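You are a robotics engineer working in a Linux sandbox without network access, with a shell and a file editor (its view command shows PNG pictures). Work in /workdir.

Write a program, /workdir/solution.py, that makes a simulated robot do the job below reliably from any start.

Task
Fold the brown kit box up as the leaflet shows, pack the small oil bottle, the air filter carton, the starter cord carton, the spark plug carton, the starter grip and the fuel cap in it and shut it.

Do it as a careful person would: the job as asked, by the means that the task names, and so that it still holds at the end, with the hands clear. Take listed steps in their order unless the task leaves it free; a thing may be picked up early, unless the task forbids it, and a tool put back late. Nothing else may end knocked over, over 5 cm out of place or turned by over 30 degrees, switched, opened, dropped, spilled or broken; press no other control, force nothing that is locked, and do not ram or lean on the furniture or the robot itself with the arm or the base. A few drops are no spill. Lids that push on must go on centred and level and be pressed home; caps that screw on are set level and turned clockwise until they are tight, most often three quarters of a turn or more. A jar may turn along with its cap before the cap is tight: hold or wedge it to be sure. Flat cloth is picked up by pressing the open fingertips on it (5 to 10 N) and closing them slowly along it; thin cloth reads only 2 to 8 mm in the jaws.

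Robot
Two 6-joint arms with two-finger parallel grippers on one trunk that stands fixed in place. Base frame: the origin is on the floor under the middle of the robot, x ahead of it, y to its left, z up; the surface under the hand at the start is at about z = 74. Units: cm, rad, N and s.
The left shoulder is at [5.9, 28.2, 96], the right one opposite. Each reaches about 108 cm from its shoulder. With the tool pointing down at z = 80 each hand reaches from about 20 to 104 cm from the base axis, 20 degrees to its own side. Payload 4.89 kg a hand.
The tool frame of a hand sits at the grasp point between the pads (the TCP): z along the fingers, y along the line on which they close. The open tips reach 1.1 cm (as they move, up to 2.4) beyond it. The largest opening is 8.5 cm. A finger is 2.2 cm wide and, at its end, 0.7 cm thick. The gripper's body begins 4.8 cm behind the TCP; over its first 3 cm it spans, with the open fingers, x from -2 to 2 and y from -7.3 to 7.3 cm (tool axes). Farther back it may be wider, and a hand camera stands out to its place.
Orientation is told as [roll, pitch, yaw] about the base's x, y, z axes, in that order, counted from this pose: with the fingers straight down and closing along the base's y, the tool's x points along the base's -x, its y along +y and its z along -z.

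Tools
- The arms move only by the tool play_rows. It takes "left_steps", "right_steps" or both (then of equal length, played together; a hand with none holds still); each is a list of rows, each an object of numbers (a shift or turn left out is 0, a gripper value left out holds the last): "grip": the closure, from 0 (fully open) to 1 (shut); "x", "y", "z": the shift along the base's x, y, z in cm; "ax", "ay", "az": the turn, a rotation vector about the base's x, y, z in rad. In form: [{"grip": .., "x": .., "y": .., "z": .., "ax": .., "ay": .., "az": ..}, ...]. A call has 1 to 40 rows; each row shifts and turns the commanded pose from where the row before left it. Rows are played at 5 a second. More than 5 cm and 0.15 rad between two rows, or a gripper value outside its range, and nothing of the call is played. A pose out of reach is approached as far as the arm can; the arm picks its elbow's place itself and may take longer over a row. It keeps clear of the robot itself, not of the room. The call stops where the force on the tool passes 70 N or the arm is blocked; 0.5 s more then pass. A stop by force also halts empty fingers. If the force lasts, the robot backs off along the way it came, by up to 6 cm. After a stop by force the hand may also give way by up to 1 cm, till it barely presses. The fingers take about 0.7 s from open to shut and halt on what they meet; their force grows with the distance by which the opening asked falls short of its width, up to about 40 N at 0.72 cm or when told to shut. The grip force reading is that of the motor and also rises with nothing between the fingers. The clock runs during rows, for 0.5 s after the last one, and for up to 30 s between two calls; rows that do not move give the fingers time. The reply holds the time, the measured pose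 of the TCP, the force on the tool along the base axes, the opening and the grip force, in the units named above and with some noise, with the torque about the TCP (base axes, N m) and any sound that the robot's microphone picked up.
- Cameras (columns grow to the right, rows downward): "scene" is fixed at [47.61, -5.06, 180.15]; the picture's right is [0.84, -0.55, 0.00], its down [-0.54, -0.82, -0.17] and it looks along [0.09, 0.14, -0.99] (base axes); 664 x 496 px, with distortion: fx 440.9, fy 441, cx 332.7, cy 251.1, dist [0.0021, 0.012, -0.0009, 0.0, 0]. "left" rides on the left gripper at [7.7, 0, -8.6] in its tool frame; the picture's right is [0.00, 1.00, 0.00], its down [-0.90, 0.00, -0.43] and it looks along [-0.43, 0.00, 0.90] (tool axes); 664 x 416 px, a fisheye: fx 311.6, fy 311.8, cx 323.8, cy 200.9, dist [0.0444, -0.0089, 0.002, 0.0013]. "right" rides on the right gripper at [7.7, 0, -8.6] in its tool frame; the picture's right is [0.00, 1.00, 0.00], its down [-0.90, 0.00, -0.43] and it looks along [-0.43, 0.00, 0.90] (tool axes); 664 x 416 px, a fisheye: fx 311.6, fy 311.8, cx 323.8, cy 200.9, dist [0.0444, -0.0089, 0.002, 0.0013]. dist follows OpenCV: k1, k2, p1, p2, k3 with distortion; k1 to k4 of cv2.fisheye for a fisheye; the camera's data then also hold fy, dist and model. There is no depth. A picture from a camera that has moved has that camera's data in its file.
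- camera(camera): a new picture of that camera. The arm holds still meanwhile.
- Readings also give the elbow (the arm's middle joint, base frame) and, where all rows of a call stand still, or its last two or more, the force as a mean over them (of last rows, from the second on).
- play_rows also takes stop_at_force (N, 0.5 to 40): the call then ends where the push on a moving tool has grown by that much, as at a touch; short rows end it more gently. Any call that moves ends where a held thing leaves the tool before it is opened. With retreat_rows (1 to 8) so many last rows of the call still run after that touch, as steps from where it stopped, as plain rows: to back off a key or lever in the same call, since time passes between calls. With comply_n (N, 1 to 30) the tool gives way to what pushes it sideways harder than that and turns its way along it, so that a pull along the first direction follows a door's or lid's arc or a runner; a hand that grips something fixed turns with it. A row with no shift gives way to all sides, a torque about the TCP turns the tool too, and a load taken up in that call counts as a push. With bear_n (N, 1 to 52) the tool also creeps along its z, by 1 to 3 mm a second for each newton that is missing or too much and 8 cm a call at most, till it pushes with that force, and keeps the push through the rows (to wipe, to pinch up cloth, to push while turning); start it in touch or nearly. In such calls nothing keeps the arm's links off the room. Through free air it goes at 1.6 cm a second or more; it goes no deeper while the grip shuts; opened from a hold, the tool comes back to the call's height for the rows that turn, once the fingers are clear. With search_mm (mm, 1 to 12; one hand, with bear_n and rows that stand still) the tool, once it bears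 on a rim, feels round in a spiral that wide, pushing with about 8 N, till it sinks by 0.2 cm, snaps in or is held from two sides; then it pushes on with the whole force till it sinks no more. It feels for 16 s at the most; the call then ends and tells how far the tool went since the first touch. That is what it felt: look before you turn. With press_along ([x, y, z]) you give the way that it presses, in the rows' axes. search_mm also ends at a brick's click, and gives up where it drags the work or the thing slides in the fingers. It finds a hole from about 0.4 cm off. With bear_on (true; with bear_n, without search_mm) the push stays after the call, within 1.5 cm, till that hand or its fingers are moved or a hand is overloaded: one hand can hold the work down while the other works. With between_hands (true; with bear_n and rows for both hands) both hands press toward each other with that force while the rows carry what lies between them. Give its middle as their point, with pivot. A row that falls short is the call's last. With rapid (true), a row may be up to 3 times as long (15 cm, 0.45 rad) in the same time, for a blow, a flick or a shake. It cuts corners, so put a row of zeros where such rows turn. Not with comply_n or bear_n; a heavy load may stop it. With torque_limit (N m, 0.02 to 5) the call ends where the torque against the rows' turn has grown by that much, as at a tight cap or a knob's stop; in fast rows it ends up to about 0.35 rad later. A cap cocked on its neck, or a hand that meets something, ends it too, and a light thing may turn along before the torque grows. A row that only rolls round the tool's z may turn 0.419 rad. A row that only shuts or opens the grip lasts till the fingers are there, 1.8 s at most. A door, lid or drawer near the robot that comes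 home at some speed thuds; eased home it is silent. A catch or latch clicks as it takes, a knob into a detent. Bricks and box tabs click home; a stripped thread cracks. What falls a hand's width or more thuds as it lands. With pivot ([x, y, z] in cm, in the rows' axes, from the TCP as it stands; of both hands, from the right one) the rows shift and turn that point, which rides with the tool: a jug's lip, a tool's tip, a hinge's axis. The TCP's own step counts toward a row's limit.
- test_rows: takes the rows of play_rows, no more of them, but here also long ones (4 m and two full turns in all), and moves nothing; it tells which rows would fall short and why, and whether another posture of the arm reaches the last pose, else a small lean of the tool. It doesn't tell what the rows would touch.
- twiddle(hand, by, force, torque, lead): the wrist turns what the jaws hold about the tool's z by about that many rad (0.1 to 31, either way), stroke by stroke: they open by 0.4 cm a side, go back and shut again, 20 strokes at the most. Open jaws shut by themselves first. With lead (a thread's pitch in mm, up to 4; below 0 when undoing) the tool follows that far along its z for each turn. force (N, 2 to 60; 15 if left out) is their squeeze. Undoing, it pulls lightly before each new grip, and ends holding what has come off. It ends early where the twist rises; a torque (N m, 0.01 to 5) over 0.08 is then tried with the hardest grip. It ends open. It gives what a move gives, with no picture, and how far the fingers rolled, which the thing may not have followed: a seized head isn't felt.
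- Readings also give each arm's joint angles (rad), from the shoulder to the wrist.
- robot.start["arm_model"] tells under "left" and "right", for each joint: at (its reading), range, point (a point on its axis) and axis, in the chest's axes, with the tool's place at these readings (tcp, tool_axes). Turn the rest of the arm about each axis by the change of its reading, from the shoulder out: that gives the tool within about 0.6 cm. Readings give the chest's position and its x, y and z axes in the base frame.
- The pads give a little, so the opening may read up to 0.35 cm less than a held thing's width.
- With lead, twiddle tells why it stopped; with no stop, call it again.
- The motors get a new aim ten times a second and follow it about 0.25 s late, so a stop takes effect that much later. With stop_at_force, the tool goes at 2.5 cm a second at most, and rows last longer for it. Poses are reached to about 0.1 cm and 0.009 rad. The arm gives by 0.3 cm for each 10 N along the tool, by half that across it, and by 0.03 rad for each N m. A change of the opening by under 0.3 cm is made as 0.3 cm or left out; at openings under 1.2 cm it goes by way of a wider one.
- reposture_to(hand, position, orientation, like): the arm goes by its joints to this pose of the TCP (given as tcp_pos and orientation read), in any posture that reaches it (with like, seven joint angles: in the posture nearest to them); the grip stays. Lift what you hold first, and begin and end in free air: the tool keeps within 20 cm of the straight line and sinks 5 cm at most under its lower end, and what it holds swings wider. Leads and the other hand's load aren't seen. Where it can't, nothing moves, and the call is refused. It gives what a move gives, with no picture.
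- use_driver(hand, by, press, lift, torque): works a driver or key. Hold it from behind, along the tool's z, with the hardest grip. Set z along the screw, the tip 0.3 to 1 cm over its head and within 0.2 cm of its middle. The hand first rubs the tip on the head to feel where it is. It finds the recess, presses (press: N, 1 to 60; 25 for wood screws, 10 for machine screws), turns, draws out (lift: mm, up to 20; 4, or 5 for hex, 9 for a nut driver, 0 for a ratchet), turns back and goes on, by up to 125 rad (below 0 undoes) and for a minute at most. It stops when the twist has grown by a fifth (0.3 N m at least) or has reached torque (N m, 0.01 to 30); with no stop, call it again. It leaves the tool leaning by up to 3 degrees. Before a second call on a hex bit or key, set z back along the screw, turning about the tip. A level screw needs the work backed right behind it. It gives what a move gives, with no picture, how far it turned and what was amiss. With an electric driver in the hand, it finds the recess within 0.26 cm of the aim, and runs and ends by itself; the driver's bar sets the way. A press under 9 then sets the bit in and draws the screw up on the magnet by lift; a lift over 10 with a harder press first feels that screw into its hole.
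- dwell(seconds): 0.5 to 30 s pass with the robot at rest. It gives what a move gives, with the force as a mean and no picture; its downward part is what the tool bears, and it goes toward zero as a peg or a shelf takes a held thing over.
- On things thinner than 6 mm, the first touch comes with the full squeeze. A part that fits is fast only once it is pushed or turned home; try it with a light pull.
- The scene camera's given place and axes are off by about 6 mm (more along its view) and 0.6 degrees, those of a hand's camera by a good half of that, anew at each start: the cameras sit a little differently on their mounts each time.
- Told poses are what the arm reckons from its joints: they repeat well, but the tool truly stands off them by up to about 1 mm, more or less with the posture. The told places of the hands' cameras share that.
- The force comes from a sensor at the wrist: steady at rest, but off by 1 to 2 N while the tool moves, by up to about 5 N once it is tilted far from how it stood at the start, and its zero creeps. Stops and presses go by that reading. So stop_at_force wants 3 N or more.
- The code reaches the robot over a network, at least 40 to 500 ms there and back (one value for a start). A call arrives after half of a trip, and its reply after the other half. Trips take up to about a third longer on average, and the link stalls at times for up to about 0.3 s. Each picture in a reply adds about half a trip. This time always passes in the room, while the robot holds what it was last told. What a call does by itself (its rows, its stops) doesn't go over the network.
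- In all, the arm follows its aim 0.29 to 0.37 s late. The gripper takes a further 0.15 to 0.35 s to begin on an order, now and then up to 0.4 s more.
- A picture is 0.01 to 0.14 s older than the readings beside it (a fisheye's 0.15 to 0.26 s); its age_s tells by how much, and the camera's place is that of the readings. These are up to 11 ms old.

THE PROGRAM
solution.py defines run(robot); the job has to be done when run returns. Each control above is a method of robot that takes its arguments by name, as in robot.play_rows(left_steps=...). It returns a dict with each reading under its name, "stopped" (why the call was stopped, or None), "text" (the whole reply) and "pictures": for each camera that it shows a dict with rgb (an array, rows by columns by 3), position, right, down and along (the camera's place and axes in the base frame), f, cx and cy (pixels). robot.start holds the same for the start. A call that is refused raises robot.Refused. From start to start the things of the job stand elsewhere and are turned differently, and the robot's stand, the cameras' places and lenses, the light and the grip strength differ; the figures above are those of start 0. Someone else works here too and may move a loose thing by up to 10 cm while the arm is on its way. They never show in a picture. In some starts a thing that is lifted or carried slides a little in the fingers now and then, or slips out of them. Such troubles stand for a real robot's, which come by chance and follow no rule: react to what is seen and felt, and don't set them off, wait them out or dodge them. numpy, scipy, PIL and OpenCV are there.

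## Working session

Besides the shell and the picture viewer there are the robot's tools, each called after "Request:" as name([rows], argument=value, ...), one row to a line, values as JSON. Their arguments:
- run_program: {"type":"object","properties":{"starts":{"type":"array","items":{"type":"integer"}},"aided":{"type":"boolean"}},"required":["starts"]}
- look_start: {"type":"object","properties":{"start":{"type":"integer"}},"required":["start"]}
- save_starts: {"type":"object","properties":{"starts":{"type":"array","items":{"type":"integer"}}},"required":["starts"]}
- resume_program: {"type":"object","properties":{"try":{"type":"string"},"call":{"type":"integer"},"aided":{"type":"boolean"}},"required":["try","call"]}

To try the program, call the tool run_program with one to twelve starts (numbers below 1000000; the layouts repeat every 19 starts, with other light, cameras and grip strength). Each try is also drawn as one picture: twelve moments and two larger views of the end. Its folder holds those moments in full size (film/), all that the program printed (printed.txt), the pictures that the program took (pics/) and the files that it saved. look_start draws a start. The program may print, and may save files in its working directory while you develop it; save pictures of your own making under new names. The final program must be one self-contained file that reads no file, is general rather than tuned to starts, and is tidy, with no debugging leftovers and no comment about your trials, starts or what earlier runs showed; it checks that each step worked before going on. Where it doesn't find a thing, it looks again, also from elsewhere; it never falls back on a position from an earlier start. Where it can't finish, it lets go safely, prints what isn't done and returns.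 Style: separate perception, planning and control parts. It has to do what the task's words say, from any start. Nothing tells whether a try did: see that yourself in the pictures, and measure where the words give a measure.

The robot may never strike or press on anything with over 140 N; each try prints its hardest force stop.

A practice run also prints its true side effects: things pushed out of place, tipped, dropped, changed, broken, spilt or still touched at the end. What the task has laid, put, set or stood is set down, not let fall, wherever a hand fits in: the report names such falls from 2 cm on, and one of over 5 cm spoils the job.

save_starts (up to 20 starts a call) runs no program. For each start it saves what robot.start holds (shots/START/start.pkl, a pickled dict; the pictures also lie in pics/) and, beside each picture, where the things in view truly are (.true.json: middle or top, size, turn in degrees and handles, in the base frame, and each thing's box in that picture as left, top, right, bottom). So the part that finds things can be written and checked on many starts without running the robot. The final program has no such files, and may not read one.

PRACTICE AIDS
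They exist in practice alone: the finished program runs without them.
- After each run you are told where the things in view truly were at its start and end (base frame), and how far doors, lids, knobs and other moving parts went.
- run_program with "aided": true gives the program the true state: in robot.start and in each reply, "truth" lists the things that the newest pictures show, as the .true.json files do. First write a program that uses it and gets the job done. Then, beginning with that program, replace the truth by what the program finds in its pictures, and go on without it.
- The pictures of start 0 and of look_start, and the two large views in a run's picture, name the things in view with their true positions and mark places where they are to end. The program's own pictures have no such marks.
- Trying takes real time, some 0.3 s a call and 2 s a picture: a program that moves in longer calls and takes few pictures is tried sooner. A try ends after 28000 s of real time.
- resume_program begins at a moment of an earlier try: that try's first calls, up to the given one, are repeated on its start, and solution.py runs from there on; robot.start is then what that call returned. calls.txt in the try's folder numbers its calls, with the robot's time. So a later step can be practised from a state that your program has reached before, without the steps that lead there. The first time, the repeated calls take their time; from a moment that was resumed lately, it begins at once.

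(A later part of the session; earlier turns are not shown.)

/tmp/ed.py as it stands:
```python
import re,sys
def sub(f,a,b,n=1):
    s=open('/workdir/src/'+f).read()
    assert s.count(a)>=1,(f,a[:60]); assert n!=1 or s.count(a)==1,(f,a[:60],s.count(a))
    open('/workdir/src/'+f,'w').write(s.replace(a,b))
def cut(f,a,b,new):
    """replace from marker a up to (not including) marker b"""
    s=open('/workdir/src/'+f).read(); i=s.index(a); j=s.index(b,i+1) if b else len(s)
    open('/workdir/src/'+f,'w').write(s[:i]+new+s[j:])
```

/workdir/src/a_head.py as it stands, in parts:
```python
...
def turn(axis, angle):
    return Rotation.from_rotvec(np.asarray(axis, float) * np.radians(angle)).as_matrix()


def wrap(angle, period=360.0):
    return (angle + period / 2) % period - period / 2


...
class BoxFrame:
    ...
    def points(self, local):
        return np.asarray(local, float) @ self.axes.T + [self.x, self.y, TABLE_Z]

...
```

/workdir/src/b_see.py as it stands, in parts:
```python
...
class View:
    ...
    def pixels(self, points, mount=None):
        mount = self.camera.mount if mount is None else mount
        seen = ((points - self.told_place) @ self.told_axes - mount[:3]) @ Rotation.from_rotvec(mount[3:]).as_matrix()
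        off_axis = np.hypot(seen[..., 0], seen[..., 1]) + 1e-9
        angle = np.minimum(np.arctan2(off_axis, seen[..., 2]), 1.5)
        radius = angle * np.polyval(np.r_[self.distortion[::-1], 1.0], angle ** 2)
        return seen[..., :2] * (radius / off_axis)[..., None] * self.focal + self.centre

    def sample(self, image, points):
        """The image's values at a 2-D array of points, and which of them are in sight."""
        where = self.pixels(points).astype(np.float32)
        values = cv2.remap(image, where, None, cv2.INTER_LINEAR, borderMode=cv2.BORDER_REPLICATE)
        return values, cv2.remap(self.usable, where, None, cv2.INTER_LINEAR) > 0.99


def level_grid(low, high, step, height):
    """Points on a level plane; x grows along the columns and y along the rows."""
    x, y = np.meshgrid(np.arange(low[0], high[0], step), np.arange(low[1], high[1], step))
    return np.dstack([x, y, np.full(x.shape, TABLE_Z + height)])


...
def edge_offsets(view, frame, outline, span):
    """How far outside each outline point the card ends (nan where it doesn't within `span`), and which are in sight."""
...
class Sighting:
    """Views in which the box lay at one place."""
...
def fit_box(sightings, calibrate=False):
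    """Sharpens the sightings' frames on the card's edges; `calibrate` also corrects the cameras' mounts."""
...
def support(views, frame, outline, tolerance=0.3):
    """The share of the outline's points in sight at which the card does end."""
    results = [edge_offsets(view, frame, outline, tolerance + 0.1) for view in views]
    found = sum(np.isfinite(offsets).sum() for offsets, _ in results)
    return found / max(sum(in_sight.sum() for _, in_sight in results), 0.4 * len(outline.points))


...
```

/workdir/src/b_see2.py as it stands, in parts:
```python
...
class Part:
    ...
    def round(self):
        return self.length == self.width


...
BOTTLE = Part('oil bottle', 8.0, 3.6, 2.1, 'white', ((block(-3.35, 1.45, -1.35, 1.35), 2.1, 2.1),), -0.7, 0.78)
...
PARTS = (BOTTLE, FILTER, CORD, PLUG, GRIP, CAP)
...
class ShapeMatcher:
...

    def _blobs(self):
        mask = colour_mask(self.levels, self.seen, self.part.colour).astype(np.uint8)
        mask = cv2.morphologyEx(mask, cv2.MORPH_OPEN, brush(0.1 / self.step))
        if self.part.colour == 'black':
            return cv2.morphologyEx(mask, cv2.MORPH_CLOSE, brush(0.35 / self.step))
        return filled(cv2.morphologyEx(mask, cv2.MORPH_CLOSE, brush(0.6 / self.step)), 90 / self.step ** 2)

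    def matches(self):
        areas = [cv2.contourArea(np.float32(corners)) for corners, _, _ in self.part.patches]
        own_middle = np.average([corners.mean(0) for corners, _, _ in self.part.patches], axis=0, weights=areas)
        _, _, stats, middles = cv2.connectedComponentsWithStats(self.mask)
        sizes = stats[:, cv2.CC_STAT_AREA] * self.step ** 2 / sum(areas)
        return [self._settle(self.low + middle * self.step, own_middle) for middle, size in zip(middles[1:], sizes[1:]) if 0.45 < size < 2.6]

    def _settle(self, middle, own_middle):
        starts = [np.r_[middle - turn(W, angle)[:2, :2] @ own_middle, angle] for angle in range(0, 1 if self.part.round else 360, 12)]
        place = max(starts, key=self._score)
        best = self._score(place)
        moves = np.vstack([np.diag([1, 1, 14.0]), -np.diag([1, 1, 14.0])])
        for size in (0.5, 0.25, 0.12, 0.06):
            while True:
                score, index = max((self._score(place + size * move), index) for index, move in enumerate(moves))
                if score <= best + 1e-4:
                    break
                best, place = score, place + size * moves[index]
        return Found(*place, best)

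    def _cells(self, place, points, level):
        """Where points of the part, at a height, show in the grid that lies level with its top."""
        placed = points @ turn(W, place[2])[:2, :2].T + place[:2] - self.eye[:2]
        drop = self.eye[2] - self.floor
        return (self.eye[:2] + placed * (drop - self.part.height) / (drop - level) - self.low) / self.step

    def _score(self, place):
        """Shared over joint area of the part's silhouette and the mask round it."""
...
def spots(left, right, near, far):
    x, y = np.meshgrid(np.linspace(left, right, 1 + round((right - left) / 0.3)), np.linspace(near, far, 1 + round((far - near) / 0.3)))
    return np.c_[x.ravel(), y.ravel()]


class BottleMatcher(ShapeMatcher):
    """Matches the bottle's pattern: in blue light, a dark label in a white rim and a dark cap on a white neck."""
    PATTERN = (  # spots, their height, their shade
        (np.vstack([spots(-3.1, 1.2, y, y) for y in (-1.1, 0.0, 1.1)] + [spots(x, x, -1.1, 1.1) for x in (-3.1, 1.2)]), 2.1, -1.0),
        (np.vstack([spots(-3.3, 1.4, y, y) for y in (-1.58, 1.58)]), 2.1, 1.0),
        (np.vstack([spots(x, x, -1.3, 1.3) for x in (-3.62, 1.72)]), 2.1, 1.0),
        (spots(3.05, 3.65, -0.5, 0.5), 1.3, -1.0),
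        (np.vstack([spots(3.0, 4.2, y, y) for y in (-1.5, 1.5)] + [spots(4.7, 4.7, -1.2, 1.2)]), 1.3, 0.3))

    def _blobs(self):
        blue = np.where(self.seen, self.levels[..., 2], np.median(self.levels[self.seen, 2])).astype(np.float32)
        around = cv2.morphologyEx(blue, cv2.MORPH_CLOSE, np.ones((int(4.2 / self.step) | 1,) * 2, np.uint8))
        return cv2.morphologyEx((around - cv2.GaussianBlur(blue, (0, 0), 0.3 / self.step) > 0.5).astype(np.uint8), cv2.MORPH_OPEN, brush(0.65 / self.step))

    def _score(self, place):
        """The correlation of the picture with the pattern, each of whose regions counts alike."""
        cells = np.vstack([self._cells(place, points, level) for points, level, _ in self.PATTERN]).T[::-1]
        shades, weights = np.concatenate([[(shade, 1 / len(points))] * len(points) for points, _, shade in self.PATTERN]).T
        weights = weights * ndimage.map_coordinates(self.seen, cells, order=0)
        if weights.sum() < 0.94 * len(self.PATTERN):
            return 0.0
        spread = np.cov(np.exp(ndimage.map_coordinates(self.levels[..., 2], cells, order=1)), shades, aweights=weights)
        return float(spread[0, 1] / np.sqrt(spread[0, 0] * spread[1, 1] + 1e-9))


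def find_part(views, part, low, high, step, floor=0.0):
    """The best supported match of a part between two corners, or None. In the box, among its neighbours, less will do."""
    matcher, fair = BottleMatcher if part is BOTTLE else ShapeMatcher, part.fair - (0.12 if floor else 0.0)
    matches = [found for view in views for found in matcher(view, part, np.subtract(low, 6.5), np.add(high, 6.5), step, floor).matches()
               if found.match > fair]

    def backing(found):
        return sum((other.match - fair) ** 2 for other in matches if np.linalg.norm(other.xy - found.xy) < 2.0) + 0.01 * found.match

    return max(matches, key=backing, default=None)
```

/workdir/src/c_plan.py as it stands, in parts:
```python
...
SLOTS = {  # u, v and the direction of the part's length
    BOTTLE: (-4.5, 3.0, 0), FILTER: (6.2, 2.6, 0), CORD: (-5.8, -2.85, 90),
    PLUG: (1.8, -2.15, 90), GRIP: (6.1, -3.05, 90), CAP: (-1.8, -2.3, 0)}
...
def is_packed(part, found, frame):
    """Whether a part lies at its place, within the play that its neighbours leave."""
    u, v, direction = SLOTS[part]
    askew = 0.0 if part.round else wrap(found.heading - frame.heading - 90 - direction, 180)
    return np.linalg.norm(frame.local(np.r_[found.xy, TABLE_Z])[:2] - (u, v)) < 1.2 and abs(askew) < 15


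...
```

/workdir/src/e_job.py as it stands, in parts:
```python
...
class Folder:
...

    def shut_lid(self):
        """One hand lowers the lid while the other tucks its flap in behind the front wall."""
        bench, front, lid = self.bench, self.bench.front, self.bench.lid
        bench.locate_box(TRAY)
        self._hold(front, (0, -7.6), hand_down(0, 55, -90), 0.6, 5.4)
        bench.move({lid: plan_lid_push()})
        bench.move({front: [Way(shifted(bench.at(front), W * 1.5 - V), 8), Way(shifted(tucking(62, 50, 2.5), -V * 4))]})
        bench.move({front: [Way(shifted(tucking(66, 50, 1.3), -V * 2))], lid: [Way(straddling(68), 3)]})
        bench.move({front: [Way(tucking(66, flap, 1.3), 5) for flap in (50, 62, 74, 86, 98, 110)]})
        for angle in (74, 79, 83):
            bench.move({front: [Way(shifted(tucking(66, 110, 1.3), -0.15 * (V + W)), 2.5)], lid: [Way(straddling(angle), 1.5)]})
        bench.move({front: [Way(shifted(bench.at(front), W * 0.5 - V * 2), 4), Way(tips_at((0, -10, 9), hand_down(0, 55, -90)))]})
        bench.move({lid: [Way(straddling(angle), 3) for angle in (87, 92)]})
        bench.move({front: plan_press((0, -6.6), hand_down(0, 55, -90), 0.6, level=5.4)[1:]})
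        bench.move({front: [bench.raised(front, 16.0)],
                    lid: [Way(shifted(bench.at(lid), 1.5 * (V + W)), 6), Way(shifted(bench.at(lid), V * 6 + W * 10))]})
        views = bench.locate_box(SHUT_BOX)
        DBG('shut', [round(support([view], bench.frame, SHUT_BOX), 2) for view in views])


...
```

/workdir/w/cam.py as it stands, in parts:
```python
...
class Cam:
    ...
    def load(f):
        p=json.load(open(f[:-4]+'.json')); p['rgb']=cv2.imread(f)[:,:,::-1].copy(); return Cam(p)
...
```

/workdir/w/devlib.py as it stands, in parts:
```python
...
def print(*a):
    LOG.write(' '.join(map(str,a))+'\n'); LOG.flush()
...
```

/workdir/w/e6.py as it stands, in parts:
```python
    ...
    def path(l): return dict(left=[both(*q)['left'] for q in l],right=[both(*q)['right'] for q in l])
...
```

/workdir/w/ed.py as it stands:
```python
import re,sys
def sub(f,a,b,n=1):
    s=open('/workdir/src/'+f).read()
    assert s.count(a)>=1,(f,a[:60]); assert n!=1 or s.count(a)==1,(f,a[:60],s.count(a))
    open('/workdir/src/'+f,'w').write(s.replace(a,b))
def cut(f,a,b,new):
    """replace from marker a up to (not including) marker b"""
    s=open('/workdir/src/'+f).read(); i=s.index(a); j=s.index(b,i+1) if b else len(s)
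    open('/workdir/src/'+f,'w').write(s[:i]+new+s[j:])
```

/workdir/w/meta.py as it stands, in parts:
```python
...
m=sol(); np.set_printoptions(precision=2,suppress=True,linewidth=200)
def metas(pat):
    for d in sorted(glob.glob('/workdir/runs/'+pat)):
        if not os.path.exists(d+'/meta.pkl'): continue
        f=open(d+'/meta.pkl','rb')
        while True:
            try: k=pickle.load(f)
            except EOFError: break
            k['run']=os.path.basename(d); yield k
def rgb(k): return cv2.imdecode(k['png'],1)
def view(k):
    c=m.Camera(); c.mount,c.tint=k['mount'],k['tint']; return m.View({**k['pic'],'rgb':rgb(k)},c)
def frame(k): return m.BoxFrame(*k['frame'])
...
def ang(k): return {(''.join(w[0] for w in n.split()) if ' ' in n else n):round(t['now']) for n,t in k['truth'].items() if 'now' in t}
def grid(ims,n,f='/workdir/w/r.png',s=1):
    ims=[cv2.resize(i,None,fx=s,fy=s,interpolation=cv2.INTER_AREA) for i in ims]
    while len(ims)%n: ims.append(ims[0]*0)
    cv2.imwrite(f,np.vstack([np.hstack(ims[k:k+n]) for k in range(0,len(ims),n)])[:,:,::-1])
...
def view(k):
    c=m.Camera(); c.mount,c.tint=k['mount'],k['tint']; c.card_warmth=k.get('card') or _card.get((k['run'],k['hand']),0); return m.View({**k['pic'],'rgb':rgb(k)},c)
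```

```bash
cd /workdir && ls shots | tr '\n' ' '; cat > /tmp/d.py <<'EOF'
import json,glob,numpy as np,pickle
names=['small oil bottle','air filter carton','starter cord carton','spark plug carton','starter grip','fuel cap']
for s in range(19):
    T={}
    for f in glob.glob(f'/workdir/shots/{s}/pics/*.true.json')+glob.glob(f'/workdir/shots/{s}/*.true.json'):
        d=json.load(open(f)); d=d if isinstance(d,list) else d.get('things',d.get('truth'))
        for t in d: T[t['name']]=t
    o=[]
    for n in names:
        if n in T:
            c=np.array(T[n]['centre'][:2]); b=c-[6,42*np.sign(c[1])]; r=np.linalg.norm(b)
            if r>84: o.append(f"{n.split()[-2]} {c} r={r:.0f} rel={(T[n]['yaw']-np.degrees(np.arctan2(b[1],b[0]))+90)%180-90:.0f}")
    print(s,len([n for n in names if n in T]),o)
st=pickle.load(open('/workdir/shots/0/start.pkl','rb'))
for j in st['arm_model']['left']['joints'] if 'joints' in st['arm_model']['left'] else [st['arm_model']['left']]: print(j)
print({k:v for k,v in st['arm_model']['left'].items() if k!='joints'})
EOF
python /tmp/d.py
```

```text
0 1 10 11 12 13 14 15 16 17 18 2 3 4 5 6 7 8 9 0 6 []
1 6 []
2 6 ['starter [ 91.  -29.2] r=86 rel=31']
3 6 []
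4 6 []
5 6 []
6 6 []
7 6 []
8 6 []
9 6 ['oil [102.8 -32.1] r=97 rel=-80', 'cord [94.5 47.8] r=89 rel=81']
10 6 []
11 6 []
12 6 []
13 6 []
14 6 []
15 6 []
16 6 ['fuel [ 93.4 -27.9] r=89 rel=-89']
17 6 ['plug [96.6 30. ] r=91 rel=-46']
18 6 []
{'at': [0.00855, 0.38659, 0.0, 1.51058, 1.89717, 1.57027, 0.00873], 'range': [[-2.96706, 2.96706], [-1.65806, 1.95477], [0.0, 0.0], [0.03491, 2.86234], [-1.15192, 4.76475], [-2.96706, 2.96706], [-3.05433, 3.05433]], 'point': [[6.0, 42.0, 0.0], [5.88, 28.2, 0.0], [5.88, 28.2, 0.0], [22.02, 41.16, 39.36], [59.15, 40.85, 26.79], [59.04, 28.15, 26.79], [69.04, 28.06, 16.79]], 'axis': [[0.0, 0.0, -1.0], [0.0085, 1.0, 0.0], [0.0, 0.0, 0.0], [0.0085, 1.0, 0.0], [-0.0085, -1.0, 0.0], [1.0, -0.0085, 0.0], [0.0, 0.0005, 1.0]], 'slides': [False, False, False, False, False, False, False], 'tcp': [69.04, 28.05, 2.59], 'tool_axes': [[-1.0, -0.0001, 0.0], [-0.0001, 1.0, -0.0005], [0.0, -0.0005, -1.0]]}
{'at': [0.00855, 0.38659, 0.0, 1.51058, 1.89717, 1.57027, 0.00873], 'range': [[-2.96706, 2.96706], [-1.65806, 1.95477], [0.0, 0.0], [0.03491, 2.86234], [-1.15192, 4.76475], [-2.96706, 2.96706], [-3.05433, 3.05433]], 'point': [[6.0, 42.0, 0.0], [5.88, 28.2, 0.0], [5.88, 28.2, 0.0], [22.02, 41.16, 39.36], [59.15, 40.85, 26.79], [59.04, 28.15, 26.79], [69.04, 28.06, 16.79]], 'axis': [[0.0, 0.0, -1.0], [0.0085, 1.0, 0.0], [0.0, 0.0, 0.0], [0.0085, 1.0, 0.0], [-0.0085, -1.0, 0.0], [1.0, -0.0085, 0.0], [0.0, 0.0005, 1.0]], 'slides': [False, False, False, False, False, False, False], 'tcp': [69.04, 28.05, 2.59], 'tool_axes': [[-1.0, -0.0001, 0.0], [-0.0001, 1.0, -0.0005], [0.0, -0.0005, -1.0]]}
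```

```bash
cd /workdir/w && cat meta.py && cat p2.py && cat > b1.py <<'EOF'
from meta import *
ims=[]
for run in ('045_start7','045_start0','045_start5','045_start15'):
    ks=[k for k in metas(run) if k['step']=='pack' and '_pack' in k['by'] and '_sight' not in k['by']][:2]
    for k in ks:
        v=view(k); t=k['truth']['small oil bottle']; c=np.array(t['centre'])
        g=m.level_grid((-6,-4),(6,4),0.04,2.4); R=m.turn(m.W,t['yaw']); g=g@R.T+[c[0],c[1],0]
        im,seen=v.sample(v.rgb,g); b=im[...,2]; b=np.clip(b/np.percentile(b,98)*255,0,255)
        ims+= [im.astype(np.uint8), np.dstack([b]*3).astype(np.uint8)]
grid(ims,4)
EOF
python b1.py
```

```text
import pickle,glob,os,sys,types,numpy as np,cv2
def sol():
    src=''.join(open('/workdir/src/'+f).read() for f in sorted(os.listdir('/workdir/src')) if f[1]=='_')
    m=types.ModuleType('sol'); sys.modules['sol']=m; exec(src,m.__dict__); return m
m=sol(); np.set_printoptions(precision=2,suppress=True,linewidth=200)
def metas(pat):
    for d in sorted(glob.glob('/workdir/runs/'+pat)):
        if not os.path.exists(d+'/meta.pkl'): continue
        f=open(d+'/meta.pkl','rb')
        while True:
            try: k=pickle.load(f)
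            except EOFError: break
            k['run']=os.path.basename(d); yield k
def rgb(k): return cv2.imdecode(k['png'],1)
def view(k):
    c=m.Camera(); c.mount,c.tint=k['mount'],k['tint']; return m.View({**k['pic'],'rgb':rgb(k)},c)
def frame(k): return m.BoxFrame(*k['frame'])
def tframe(k): b=k['truth']['brown kit box']; return m.BoxFrame(b['centre'][0],b['centre'][1],b['yaw']+90)
def ang(k): return {(''.join(w[0] for w in n.split()) if ' ' in n else n):round(t['now']) for n,t in k['truth'].items() if 'now' in t}
def grid(ims,n,f='/workdir/w/r.png',s=1):
    ims=[cv2.resize(i,None,fx=s,fy=s,interpolation=cv2.INTER_AREA) for i in ims]
    while len(ims)%n: ims.append(ims[0]*0)
    cv2.imwrite(f,np.vstack([np.hstack(ims[k:k+n]) for k in range(0,len(ims),n)])[:,:,::-1])
_card={}
def view(k):
    c=m.Camera(); c.mount,c.tint=k['mount'],k['tint']; c.card_warmth=k.get('card') or _card.get((k['run'],k['hand']),0); return m.View({**k['pic'],'rgb':rgb(k)},c)
import sys,time; sys.path.insert(0,'w')
from p1 import *
exec(open('src/b_see2.py').read())
def tn(p): return 'small oil bottle' if p is BOTTLE else p.name
def e2(f,t,p): return 'none' if f is None else '%.1f,%.1f,%d/%.2f'%(f.x-t['centre'][0],f.y-t['centre'][1],0 if p.round else wrap(f.heading-t['yaw'],180 if len(p.patches)==1 else 360),f.match)
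SEL=[PARTS[int(k)] for k in sys.argv[1]]
for i in IDS:
    S=shots(i); M={h:Camera() for h in HANDS}; Vs=[View(s['pic'],M[s['hand']]) for s in S]
    e=find_table_edge(Vs[:6]); f=search_box(Vs[:6],(BLANK,),(40,-30),(95,30),range(0,360,3))
    a=Sighting(Vs[:6],(BLANK,),f); fit_box([a],True); [learn_colours(c,Vs[:6],e,a.frame) for c in M.values()]; t0=time.time(); o=f'{i:2d} '; o2='   '; o3='   '
    for p in SEL:
        t=S[5]['truth'][tn(p)]; o+='%-22s'%e2(find_part(Vs[:6],p,(e,-62),(e+65,62),.16),t,p)
        ms=[m for v in Vs[:6] for m in part_matches(v,p,(e,-62),(e+65,62),.16,0)]; good=[m.match for m in ms if np.linalg.norm(m.xy-t['centre'][:2])<2]; bad=[m.match for m in ms if np.linalg.norm(m.xy-t['centre'][:2])>=2]
        o3+='%-22s'%(' '.join('%d'%(g*100) for g in good)+' |%d'%(100*max(bad,default=0)))
    t1=time.time()
    for p in SEL:
        k=[k for k,s in enumerate(S) if s['tag']==tn(p)][0]; t=S[k]['truth'][tn(p)]; c=np.array(t['centre'][:2]); o2+='%-22s'%e2(find_part([Vs[k]],p,c-11,c+11,.08),t,p)
    print(o,o3,o2,'%.1f %.1f'%((t1-t0)/2,time.time()-t1))
```

View /workdir/w/r.png

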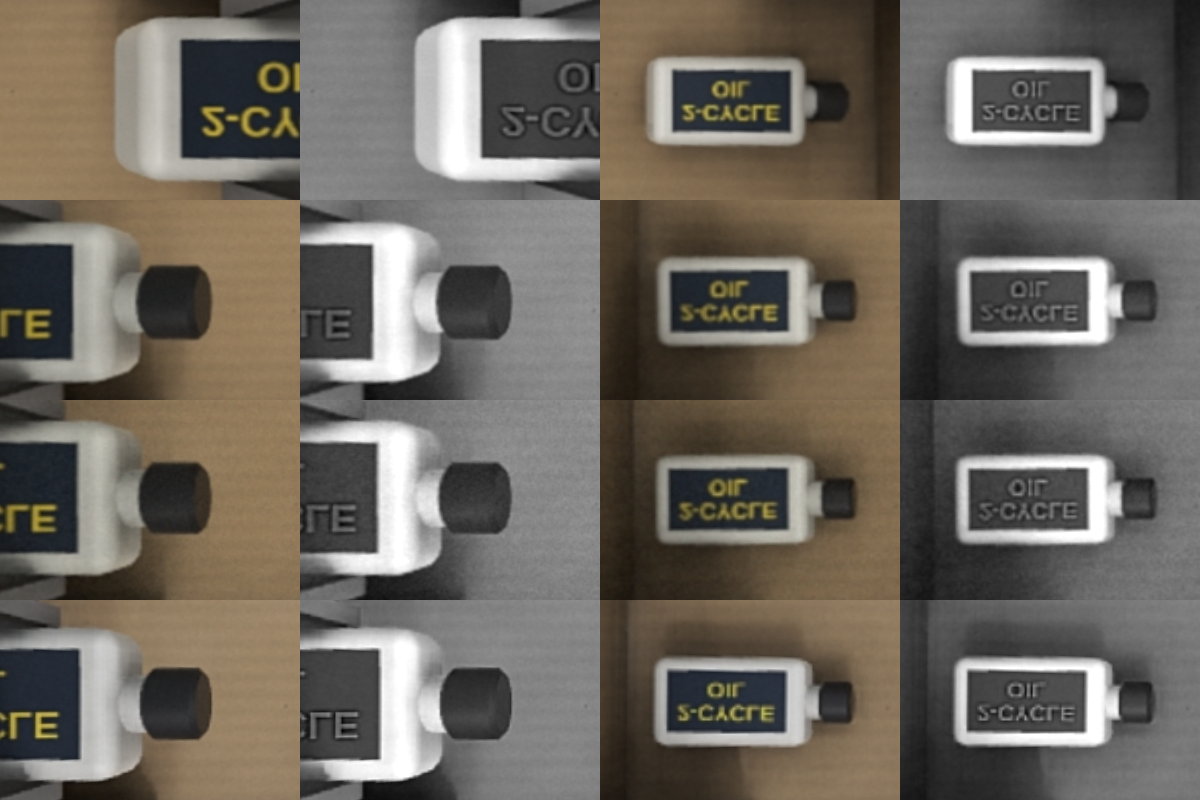

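```bash
cd /workdir/w && cat > b2.py <<'EOF'
from meta import *
import sys
from multiprocessing import Pool
def one(k):
    t=k['truth'].get('small oil bottle'); c=np.array(t['centre']); v=view(k)
    if c[2]>75.6 or k['gap']<8: return
    px=v.pixels(c[None,None])[0,0]
    if not (0<px[0]<664 and 0<px[1]<416) or not v.usable[int(px[1]),int(px[0])]: return
    fl=0.3 if c[2]>75.2 else 0.
    ms=m.BottleMatcher(v,m.BOTTLE,c[:2]-16,c[:2]+16,0.08 if np.linalg.norm(v.place-c)<40 else .16,fl).matches()
    near=[f for f in ms if np.linalg.norm(f.xy-c[:2])<3]; far=max([f.match for f in ms if f not in near],default=0)
    f=max(near,key=lambda f:f.match,default=None)
    return k['run'],k['n'],fl,np.linalg.norm(v.place-c),(None if f is None else (np.linalg.norm(f.xy-c[:2]),abs(m.wrap(f.heading-t['yaw'])),f.match)),far
ks=[k for p in sys.argv[1:] for k in metas(p) if k['step'] in('pack','clear_working_area','survey') and 'small oil bottle' in k['truth'] and k['step']!='survey']
R=[r for r in Pool(8).map(one,ks) if r]
for fl in (0,.3):
  for lo,hi in ((0,28),(28,200)):
    S=[r for r in R if r[2]==fl and lo<r[3]<hi]; fair=m.BOTTLE.fair-(.12 if fl else 0)
    ok=[r[4] for r in S if r[4] and r[4][2]>fair]; a=np.array(ok)
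    print(fl,lo,'n',len(S),'found',len(ok),'flipped',(a[:,1]>90).sum(),'flipmatch',a[a[:,1]>90,2].round(2)[:8],'match pct',np.percentile(a[a[:,1]<90,2],[0,10,50]),'err',np.percentile(a[a[:,1]<90,0],[50,90,100]),'false',np.sort([r[5] for r in S])[-3:])
EOF
nproc; time python b2.py '045_*'
python - <<'EOF'
import sys; sys.path.insert(0,'/workdir/w')
from ed import *
cut('b_see2.py','class BottleMatcher','    def _blobs(self):\n        blue','''class BottleMatcher(ShapeMatcher):
    """Matches the bottle's pattern: a label that is dark in blue light within a white rim, and a cap that is dark in red light."""
    RED, BLUE = 0, 2
    PATTERN = (  # spots, their height, their shade and the colour in which it shows
        (np.vstack([spots(-3.1, 1.2, y, y) for y in (-1.1, 0.0, 1.1)] + [spots(x, x, -1.1, 1.1) for x in (-3.1, 1.2)]), 2.1, -1.0, BLUE),
        (np.vstack([spots(-3.3, 1.4, y, y) for y in (-1.58, 1.58)]), 2.1, 1.0, BLUE),
        (np.vstack([spots(x, x, -1.3, 1.3) for x in (-3.62, 1.72)]), 2.1, 1.0, BLUE),
        (spots(3.05, 3.65, -0.5, 0.5), 1.3, -1.0, RED),
        (np.vstack([spots(3.0, 4.2, y, y) for y in (-1.5, 1.5)] + [spots(4.7, 4.7, -1.2, 1.2)]), 1.3, 0.3, RED))

''')
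cut('b_see2.py','        cells = np.vstack([self._cells(place, points, level) for points, level, _ in self.PATTERN])','def find_part','''        cells = np.vstack([self._cells(place, points, level) for points, level, _, _ in self.PATTERN]).T[::-1]
        shades, colours, weights = np.concatenate([[(shade, colour, 1 / len(points))] * len(points) for points, _, shade, colour in self.PATTERN]).T
        weights = weights * ndimage.map_coordinates(self.seen, cells, order=0)
        if weights.sum() < 0.94 * len(self.PATTERN):
            return 0.0
        spread = np.cov(np.exp(ndimage.map_coordinates(self.levels, [*cells, colours], order=1)), shades, aweights=weights)
        return float(spread[0, 1] / np.sqrt(spread[0, 0] * spread[1, 1] + 1e-9))


''')
EOF
time python b2.py '045_*'
```

```text
2
0 0 n 27 found 25 flipped 0 flipmatch [] match pct [0.92 0.94 0.96] err [0.13 0.25 0.35] false [0.32 0.37 0.61]
0 28 n 2 found 2 flipped 1 flipmatch [0.88] match pct [0.83 0.83 0.83] err [0.17 0.17 0.17] false [0.  0.5]
0.3 0 n 56 found 36 flipped 5 flipmatch [0.85 0.86 0.84 0.8  0.8 ] match pct [0.8  0.81 0.86] err [0.09 0.22 0.44] false [0.69 0.69 0.71]
0.3 28 n 86 found 69 flipped 11 flipmatch [0.83 0.71 0.71 0.73 0.74 0.81 0.81 0.82] match pct [0.75 0.77 0.83] err [0.1  0.18 0.37] false [0.66 0.69 0.7 ]
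0 0 n 27 found 25 flipped 0 flipmatch [] match pct [0.94 0.94 0.96] err [0.13 0.23 0.35] false [0.31 0.32 0.63]
0 28 n 2 found 2 flipped 1 flipmatch [0.88] match pct [0.83 0.83 0.83] err [0.17 0.17 0.17] false [0.   0.49]
0.3 0 n 56 found 37 flipped 1 flipmatch [0.84] match pct [0.75 0.87 0.91] err [0.12 0.26 0.44] false [0.52 0.54 0.57]
0.3 28 n 86 found 75 flipped 4 flipmatch [0.75 0.77 0.76 0.92] match pct [0.78 0.82 0.88] err [0.11 0.18 0.37] false [0.57 0.57 0.59]
real	0m6.230s
user	0m10.203s
sys	0m1.736s

real	0m6.215s
user	0m10.634s
sys	0m1.506s
```

```bash
cd /workdir/w && python - <<'EOF'
import sys; sys.path.insert(0,'/workdir/w')
from ed import *
cut('b_see2.py','    def _settle(self, middle, own_middle):','        best = self._score(place)','''    def _settle(self, middle, own_middle):
        """The best match near a blob's middle, with the part lying either way round."""
        def start(angle):
            return np.r_[middle - turn(W, angle)[:2, :2] @ own_middle, angle]

        angle = max(range(0, 1 if self.part.round else 360, 12), key=lambda angle: self._score(start(angle)))
        return max((self._climb(start(angle + half)) for half in (0, 180)), key=lambda found: found.match)

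    def _climb(self, place):
''')
EOF
cat >> b2.py <<'EOF'
bad=[r for r in R if r[4] and r[4][1]>90 and r[4][2]>.66]; print(bad)
ims=[]
for r in bad:
    k=[k for k in ks if (k['run'],k['n'])==r[:2]][0]; v=view(k); t=k['truth']['small oil bottle']; c=np.array(t['centre'])
    g=m.level_grid((-6,-4),(6,4),0.04,2.4)@m.turn(m.W,t['yaw']).T+[c[0],c[1],0]; im,seen=v.sample(v.rgb,g); ims.append((im*(.5+.5*seen[...,None])).astype(np.uint8))
if ims: grid(ims,4)
EOF
time python b2.py '045_*' '044_*'
```

```text
0 0 n 28 found 26 flipped 0 flipmatch [] match pct [0.94 0.95 0.96] err [0.14 0.26 0.35] false [0.31 0.32 0.63]
0 28 n 2 found 2 flipped 1 flipmatch [0.88] match pct [0.83 0.83 0.83] err [0.17 0.17 0.17] false [0.   0.49]
0.3 0 n 61 found 40 flipped 1 flipmatch [0.84] match pct [0.75 0.87 0.91] err [0.12 0.29 0.44] false [0.53 0.54 0.57]
0.3 28 n 93 found 84 flipped 2 flipmatch [0.75 0.92] match pct [0.78 0.82 0.87] err [0.11 0.2  0.37] false [0.57 0.57 0.59]
[('045_start13', 141, 0.3, np.float64(38.24081491641642), (np.float64(1.8752761419218367), np.float64(178.15999999999997), 0.7461984013947717), 0.3457864216851134), ('045_start7', 164, 0.3, np.float64(21.461482468472077), (np.float64(1.7143361852833812), np.float64(179.15999999999997), 0.8439247975206118), 0.25417658082723005), ('045_start7', 191, 0.3, np.float64(29.80113998029079), (np.float64(1.7265885029233985), np.float64(179.15999999999997), 0.9194405303277497), 0.0), ('045_start9', 126, 0.0, np.float64(48.005128720423585), (np.float64(1.9252804805317079), np.float64(179.48000000000002), 0.8839636865773683), 0)]
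real	0m9.017s
user	0m15.979s
sys	0m1.670s
```

View /workdir/w/r.png

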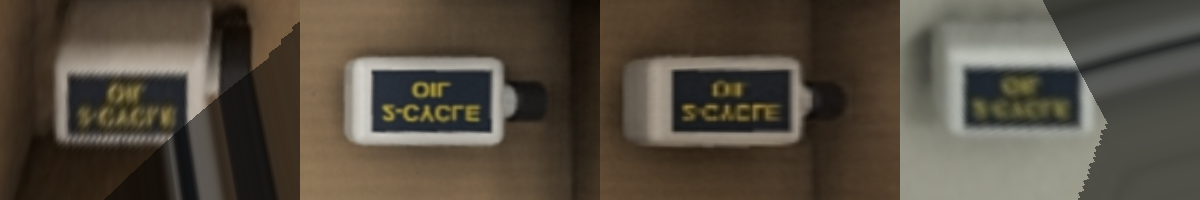

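```bash
cd /workdir/w && python - <<'EOF'
import sys; sys.path.insert(0,'/workdir/w')
from ed import *
cut('b_see2.py','        """The correlation of the picture with the pattern, each','def find_part','''        """The correlation of the picture with the pattern, each of whose regions counts alike; less where no cap stands out."""
        regions = [(*self._cells(place, points, level).T[::-1], np.full(len(points), colour)) for points, level, _, colour in self.PATTERN]
        levels = [ndimage.map_coordinates(self.levels, region, order=1) for region in regions]
        weights = np.concatenate([ndimage.map_coordinates(self.seen, region[:2], order=0) / len(region[0]) for region in regions])
        if weights.sum() < 0.94 * len(regions):
            return 0.0
        shades = np.concatenate([np.full(len(points), shade) for points, _, shade, _ in self.PATTERN])
        spread = np.cov(np.exp(np.concatenate(levels)), shades, aweights=weights)
        capped = np.interp(np.median(levels[-1]) - np.median(levels[-2]), [0.1, 0.35], [0.65, 1.0])
        return float(capped * spread[0, 1] / np.sqrt(spread[0, 0] * spread[1, 1] + 1e-9))


''')
EOF
time python b2.py '045_*' '044_*' '042_*' | cut -c1-400; cat > b3.py <<'EOF'
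# survey performance of all parts on the logged survey views
from meta import *
import sys, itertools
from multiprocessing import Pool
def tn(p): return 'small oil bottle' if p is m.BOTTLE else p.name
def one(run):
    ks=[k for k in metas(run) if k['step']=='survey']; last=[k for k in metas(run) if k['step']!='survey'][:1]
    if not ks or not last: return ''
    cal={}
    for k in metas(run):
        if k['step']!='survey' and k['hand'] not in cal: cal[k['hand']]=k
    for k in ks: k.update({n:cal[k['hand']][n] for n in('mount','tint','edge')})
    vs=[view(k) for k in ks[:6]]; e=ks[0]['edge']; o=run+' '
    for p in [m.PARTS[int(i)] for i in sys.argv[2]]:
        t=ks[5]['truth'].get(tn(p)); f=m.find_part(vs,p,(e,-62),(e+65,62),.16)
        o+='%-24s'%('none' if f is None else 'no truth' if not t else '%.1f,%.1f,%d/%.2f'%(f.x-t['centre'][0],f.y-t['centre'][1],0 if p.round else m.wrap(f.heading-t['yaw'],360 if p in(m.BOTTLE,m.GRIP) else 180),f.match))
    return o
for o in Pool(2).map(one,[os.path.basename(d) for d in sorted(glob.glob('/workdir/runs/'+sys.argv[1]))]): print(o)
EOF
time python b3.py '04[25]_*' 04
```

```text
0 0 n 38 found 33 flipped 0 flipmatch [] match pct [0.94 0.94 0.96] err [0.14 0.23 0.35] false [0.2  0.3  0.63]
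0 28 n 3 found 3 flipped 1 flipmatch [0.88] match pct [0.83 0.83 0.83] err [0.17 0.18 0.18] false [0.   0.49 0.49]
0.3 0 n 61 found 40 flipped 0 flipmatch [] match pct [0.75 0.86 0.91] err [0.13 0.28 0.44] false [0.53 0.54 0.57]
0.3 28 n 93 found 84 flipped 1 flipmatch [0.73] match pct [0.78 0.82 0.87] err [0.11 0.21 0.37] false [0.57 0.57 0.59]
[('045_start13', 141, 0.3, np.float64(38.24081491641642), (np.float64(1.9339822681879713), np.float64(178.95999999999992), 0.7265856110174284), 0.23372302910117834), ('045_start9', 126, 0.0, np.float64(48.005128720423585), (np.float64(1.8798850517605796), np.float64(176.32), 0.8754367381570811), 0)]
042_start0 -0.1,0.1,0/0.93         0.1,0.3,0/0.87          
042_start1 0.0,0.1,0/0.95          0.1,0.2,0/0.87          
042_start10 -0.0,-0.1,0/0.96        0.1,-0.0,0/0.89         
042_start11 -0.2,0.1,1/0.92         0.1,0.0,0/0.86          
042_start2 0.0,0.0,0/0.94          -0.0,-0.0,0/0.89        
042_start3 -0.1,-0.2,0/0.96        -0.2,-0.2,0/0.90        
042_start4 0.0,0.1,0/0.96          0.1,0.0,0/0.91          
042_start5 -0.0,-0.1,0/0.95        -0.0,0.2,-2/0.89        
042_start6 -0.1,-0.1,0/0.96        -0.0,-0.0,0/0.90        
042_start7 0.0,-0.1,-1/0.94        0.2,0.0,0/0.89          
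042_start8 0.0,-0.1,0/0.93         0.1,0.0,0/0.89          
042_start9 0.3,-0.1,0/0.94         0.1,0.1,0/0.90          
045_start0 -0.1,0.1,0/0.93         0.1,0.2,-1/0.88         
045_start1 0.1,0.1,0/0.95          0.1,0.1,0/0.87          
045_start11 -0.1,-0.0,1/0.92        0.1,0.1,0/0.86          
045_start13 0.1,-0.3,0/0.95         -0.2,-0.1,0/0.89        
045_start15 -0.1,-0.2,2/0.96        0.2,0.1,1/0.82          
045_start17 0.1,-0.3,0/0.94         0.2,-0.1,0/0.86         
045_start2 0.0,0.1,0/0.94          0.1,0.1,-1/0.90         
045_start4 0.1,0.0,0/0.96          0.1,0.1,0/0.92          
045_start5 0.0,-0.1,0/0.96         -0.1,0.2,-1/0.90        
045_start6 -0.0,-0.2,0/0.96        -0.0,-0.0,0/0.90        
045_start7 0.1,-0.0,-1/0.94        0.1,0.1,2/0.88          
045_start9 0.3,-0.0,0/0.94         0.1,0.2,0/0.89          
real	0m11.505s
user	0m20.759s
sys	0m1.598s

real	0m16.982s
user	0m31.585s
sys	0m1.757s
```

```bash
cd /workdir/w && cat > s5.py <<'EOF'
from meta import *
ims=[]
for d in sorted(glob.glob('/workdir/runs/04[45]_*')):
    ks=[k for k in metas(os.path.basename(d)) if k['step']=='shut_lid']
    if not ks: continue
    o=ks[0]['run']
    for kk in (ks[:2],ks[-2:]):
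        f=frame(kk[0]); vs={k['hand']:view(k) for k in kk}; s=m.Sighting(list(vs.values()),(m.SHUT_BOX,) if kk[0] is ks[-2] else (m.TRAY,),f); m.fit_box([s]); f=s.frame
        if kk[0] is ks[0]:
            for p in m.PARTS:
                u,v,_=m.SLOTS[p]; c=f.points([u,v,0])[:2]; g=m.find_part(list(vs.values()),p,c-4,c+4,.08,m.CARD); o+=' %-9s'%('none' if g is None else '%.2f %s'%(g.match,'ok' if m.is_packed(p,g,f) else 'OFF'))
            continue
        off,ins=m.edge_offsets(vs[f.lid_hand],f,m.FRONT_WALL,2.0)
        o+=' | front sup %.2f off %.2f lid %d'%(m.support([vs[f.lid_hand]],f,m.FRONT_WALL),np.nanmedian(off),ang(kk[-1]).get('lid',0))
    print(o)
    if ks[0]['run'] in('045_start7','045_start6','045_start15'): ims+=[rgb(k) for k in ks[-2:]]
grid(ims,2,s=.7)
EOF
python s5.py
```

```text
044_start3 0.85 ok   0.92 ok   0.92 ok   0.81 ok   0.78 ok   0.94 ok   | front sup 1.00 off 0.10 lid 91
045_start0 0.85 ok   0.92 ok   0.93 ok   0.80 ok   0.79 ok   0.94 ok   | front sup 1.00 off 0.00 lid 91
045_start1 0.89 ok   0.91 ok   0.94 ok   0.82 ok   0.77 ok   0.92 ok   | front sup 1.00 off 0.12 lid 93
045_start11 0.85 ok   0.92 ok   0.95 ok   0.80 ok   0.79 ok   0.96 ok   | front sup 1.00 off 0.24 lid 92
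045_start13 0.86 ok   0.91 ok   0.93 ok   0.84 ok   0.80 ok   0.95 ok   | front sup 1.00 off 0.00 lid 92
045_start15 0.87 ok   0.91 ok   0.96 ok   0.83 ok   0.77 ok   0.93 ok   | front sup 1.00 off 0.32 lid 93
045_start17 0.88 ok   0.90 ok   0.94 ok   0.80 ok   0.78 ok   0.93 ok   | front sup 1.00 off 0.20 lid 92
045_start2 0.87 ok   0.92 ok   0.95 ok   0.80 ok   0.77 ok   0.94 ok   | front sup 1.00 off 0.08 lid 93
045_start4 0.86 ok   0.90 ok   0.92 ok   0.82 ok   0.75 ok   0.95 ok   | front sup 1.00 off 0.04 lid 92
045_start5 0.88 ok   0.93 ok   0.94 ok   0.82 ok   0.76 ok   0.93 ok   | front sup 1.00 off 0.24 lid 93
045_start6 0.87 ok   0.89 ok   0.94 ok   0.79 ok   0.76 ok   0.94 ok   | front sup 1.00 off 0.24 lid 93
045_start7 0.80 OFF  0.89 ok   0.95 ok   0.84 ok   0.74 ok   0.96 ok   | front sup 0.00 off 1.44 lid 84
```

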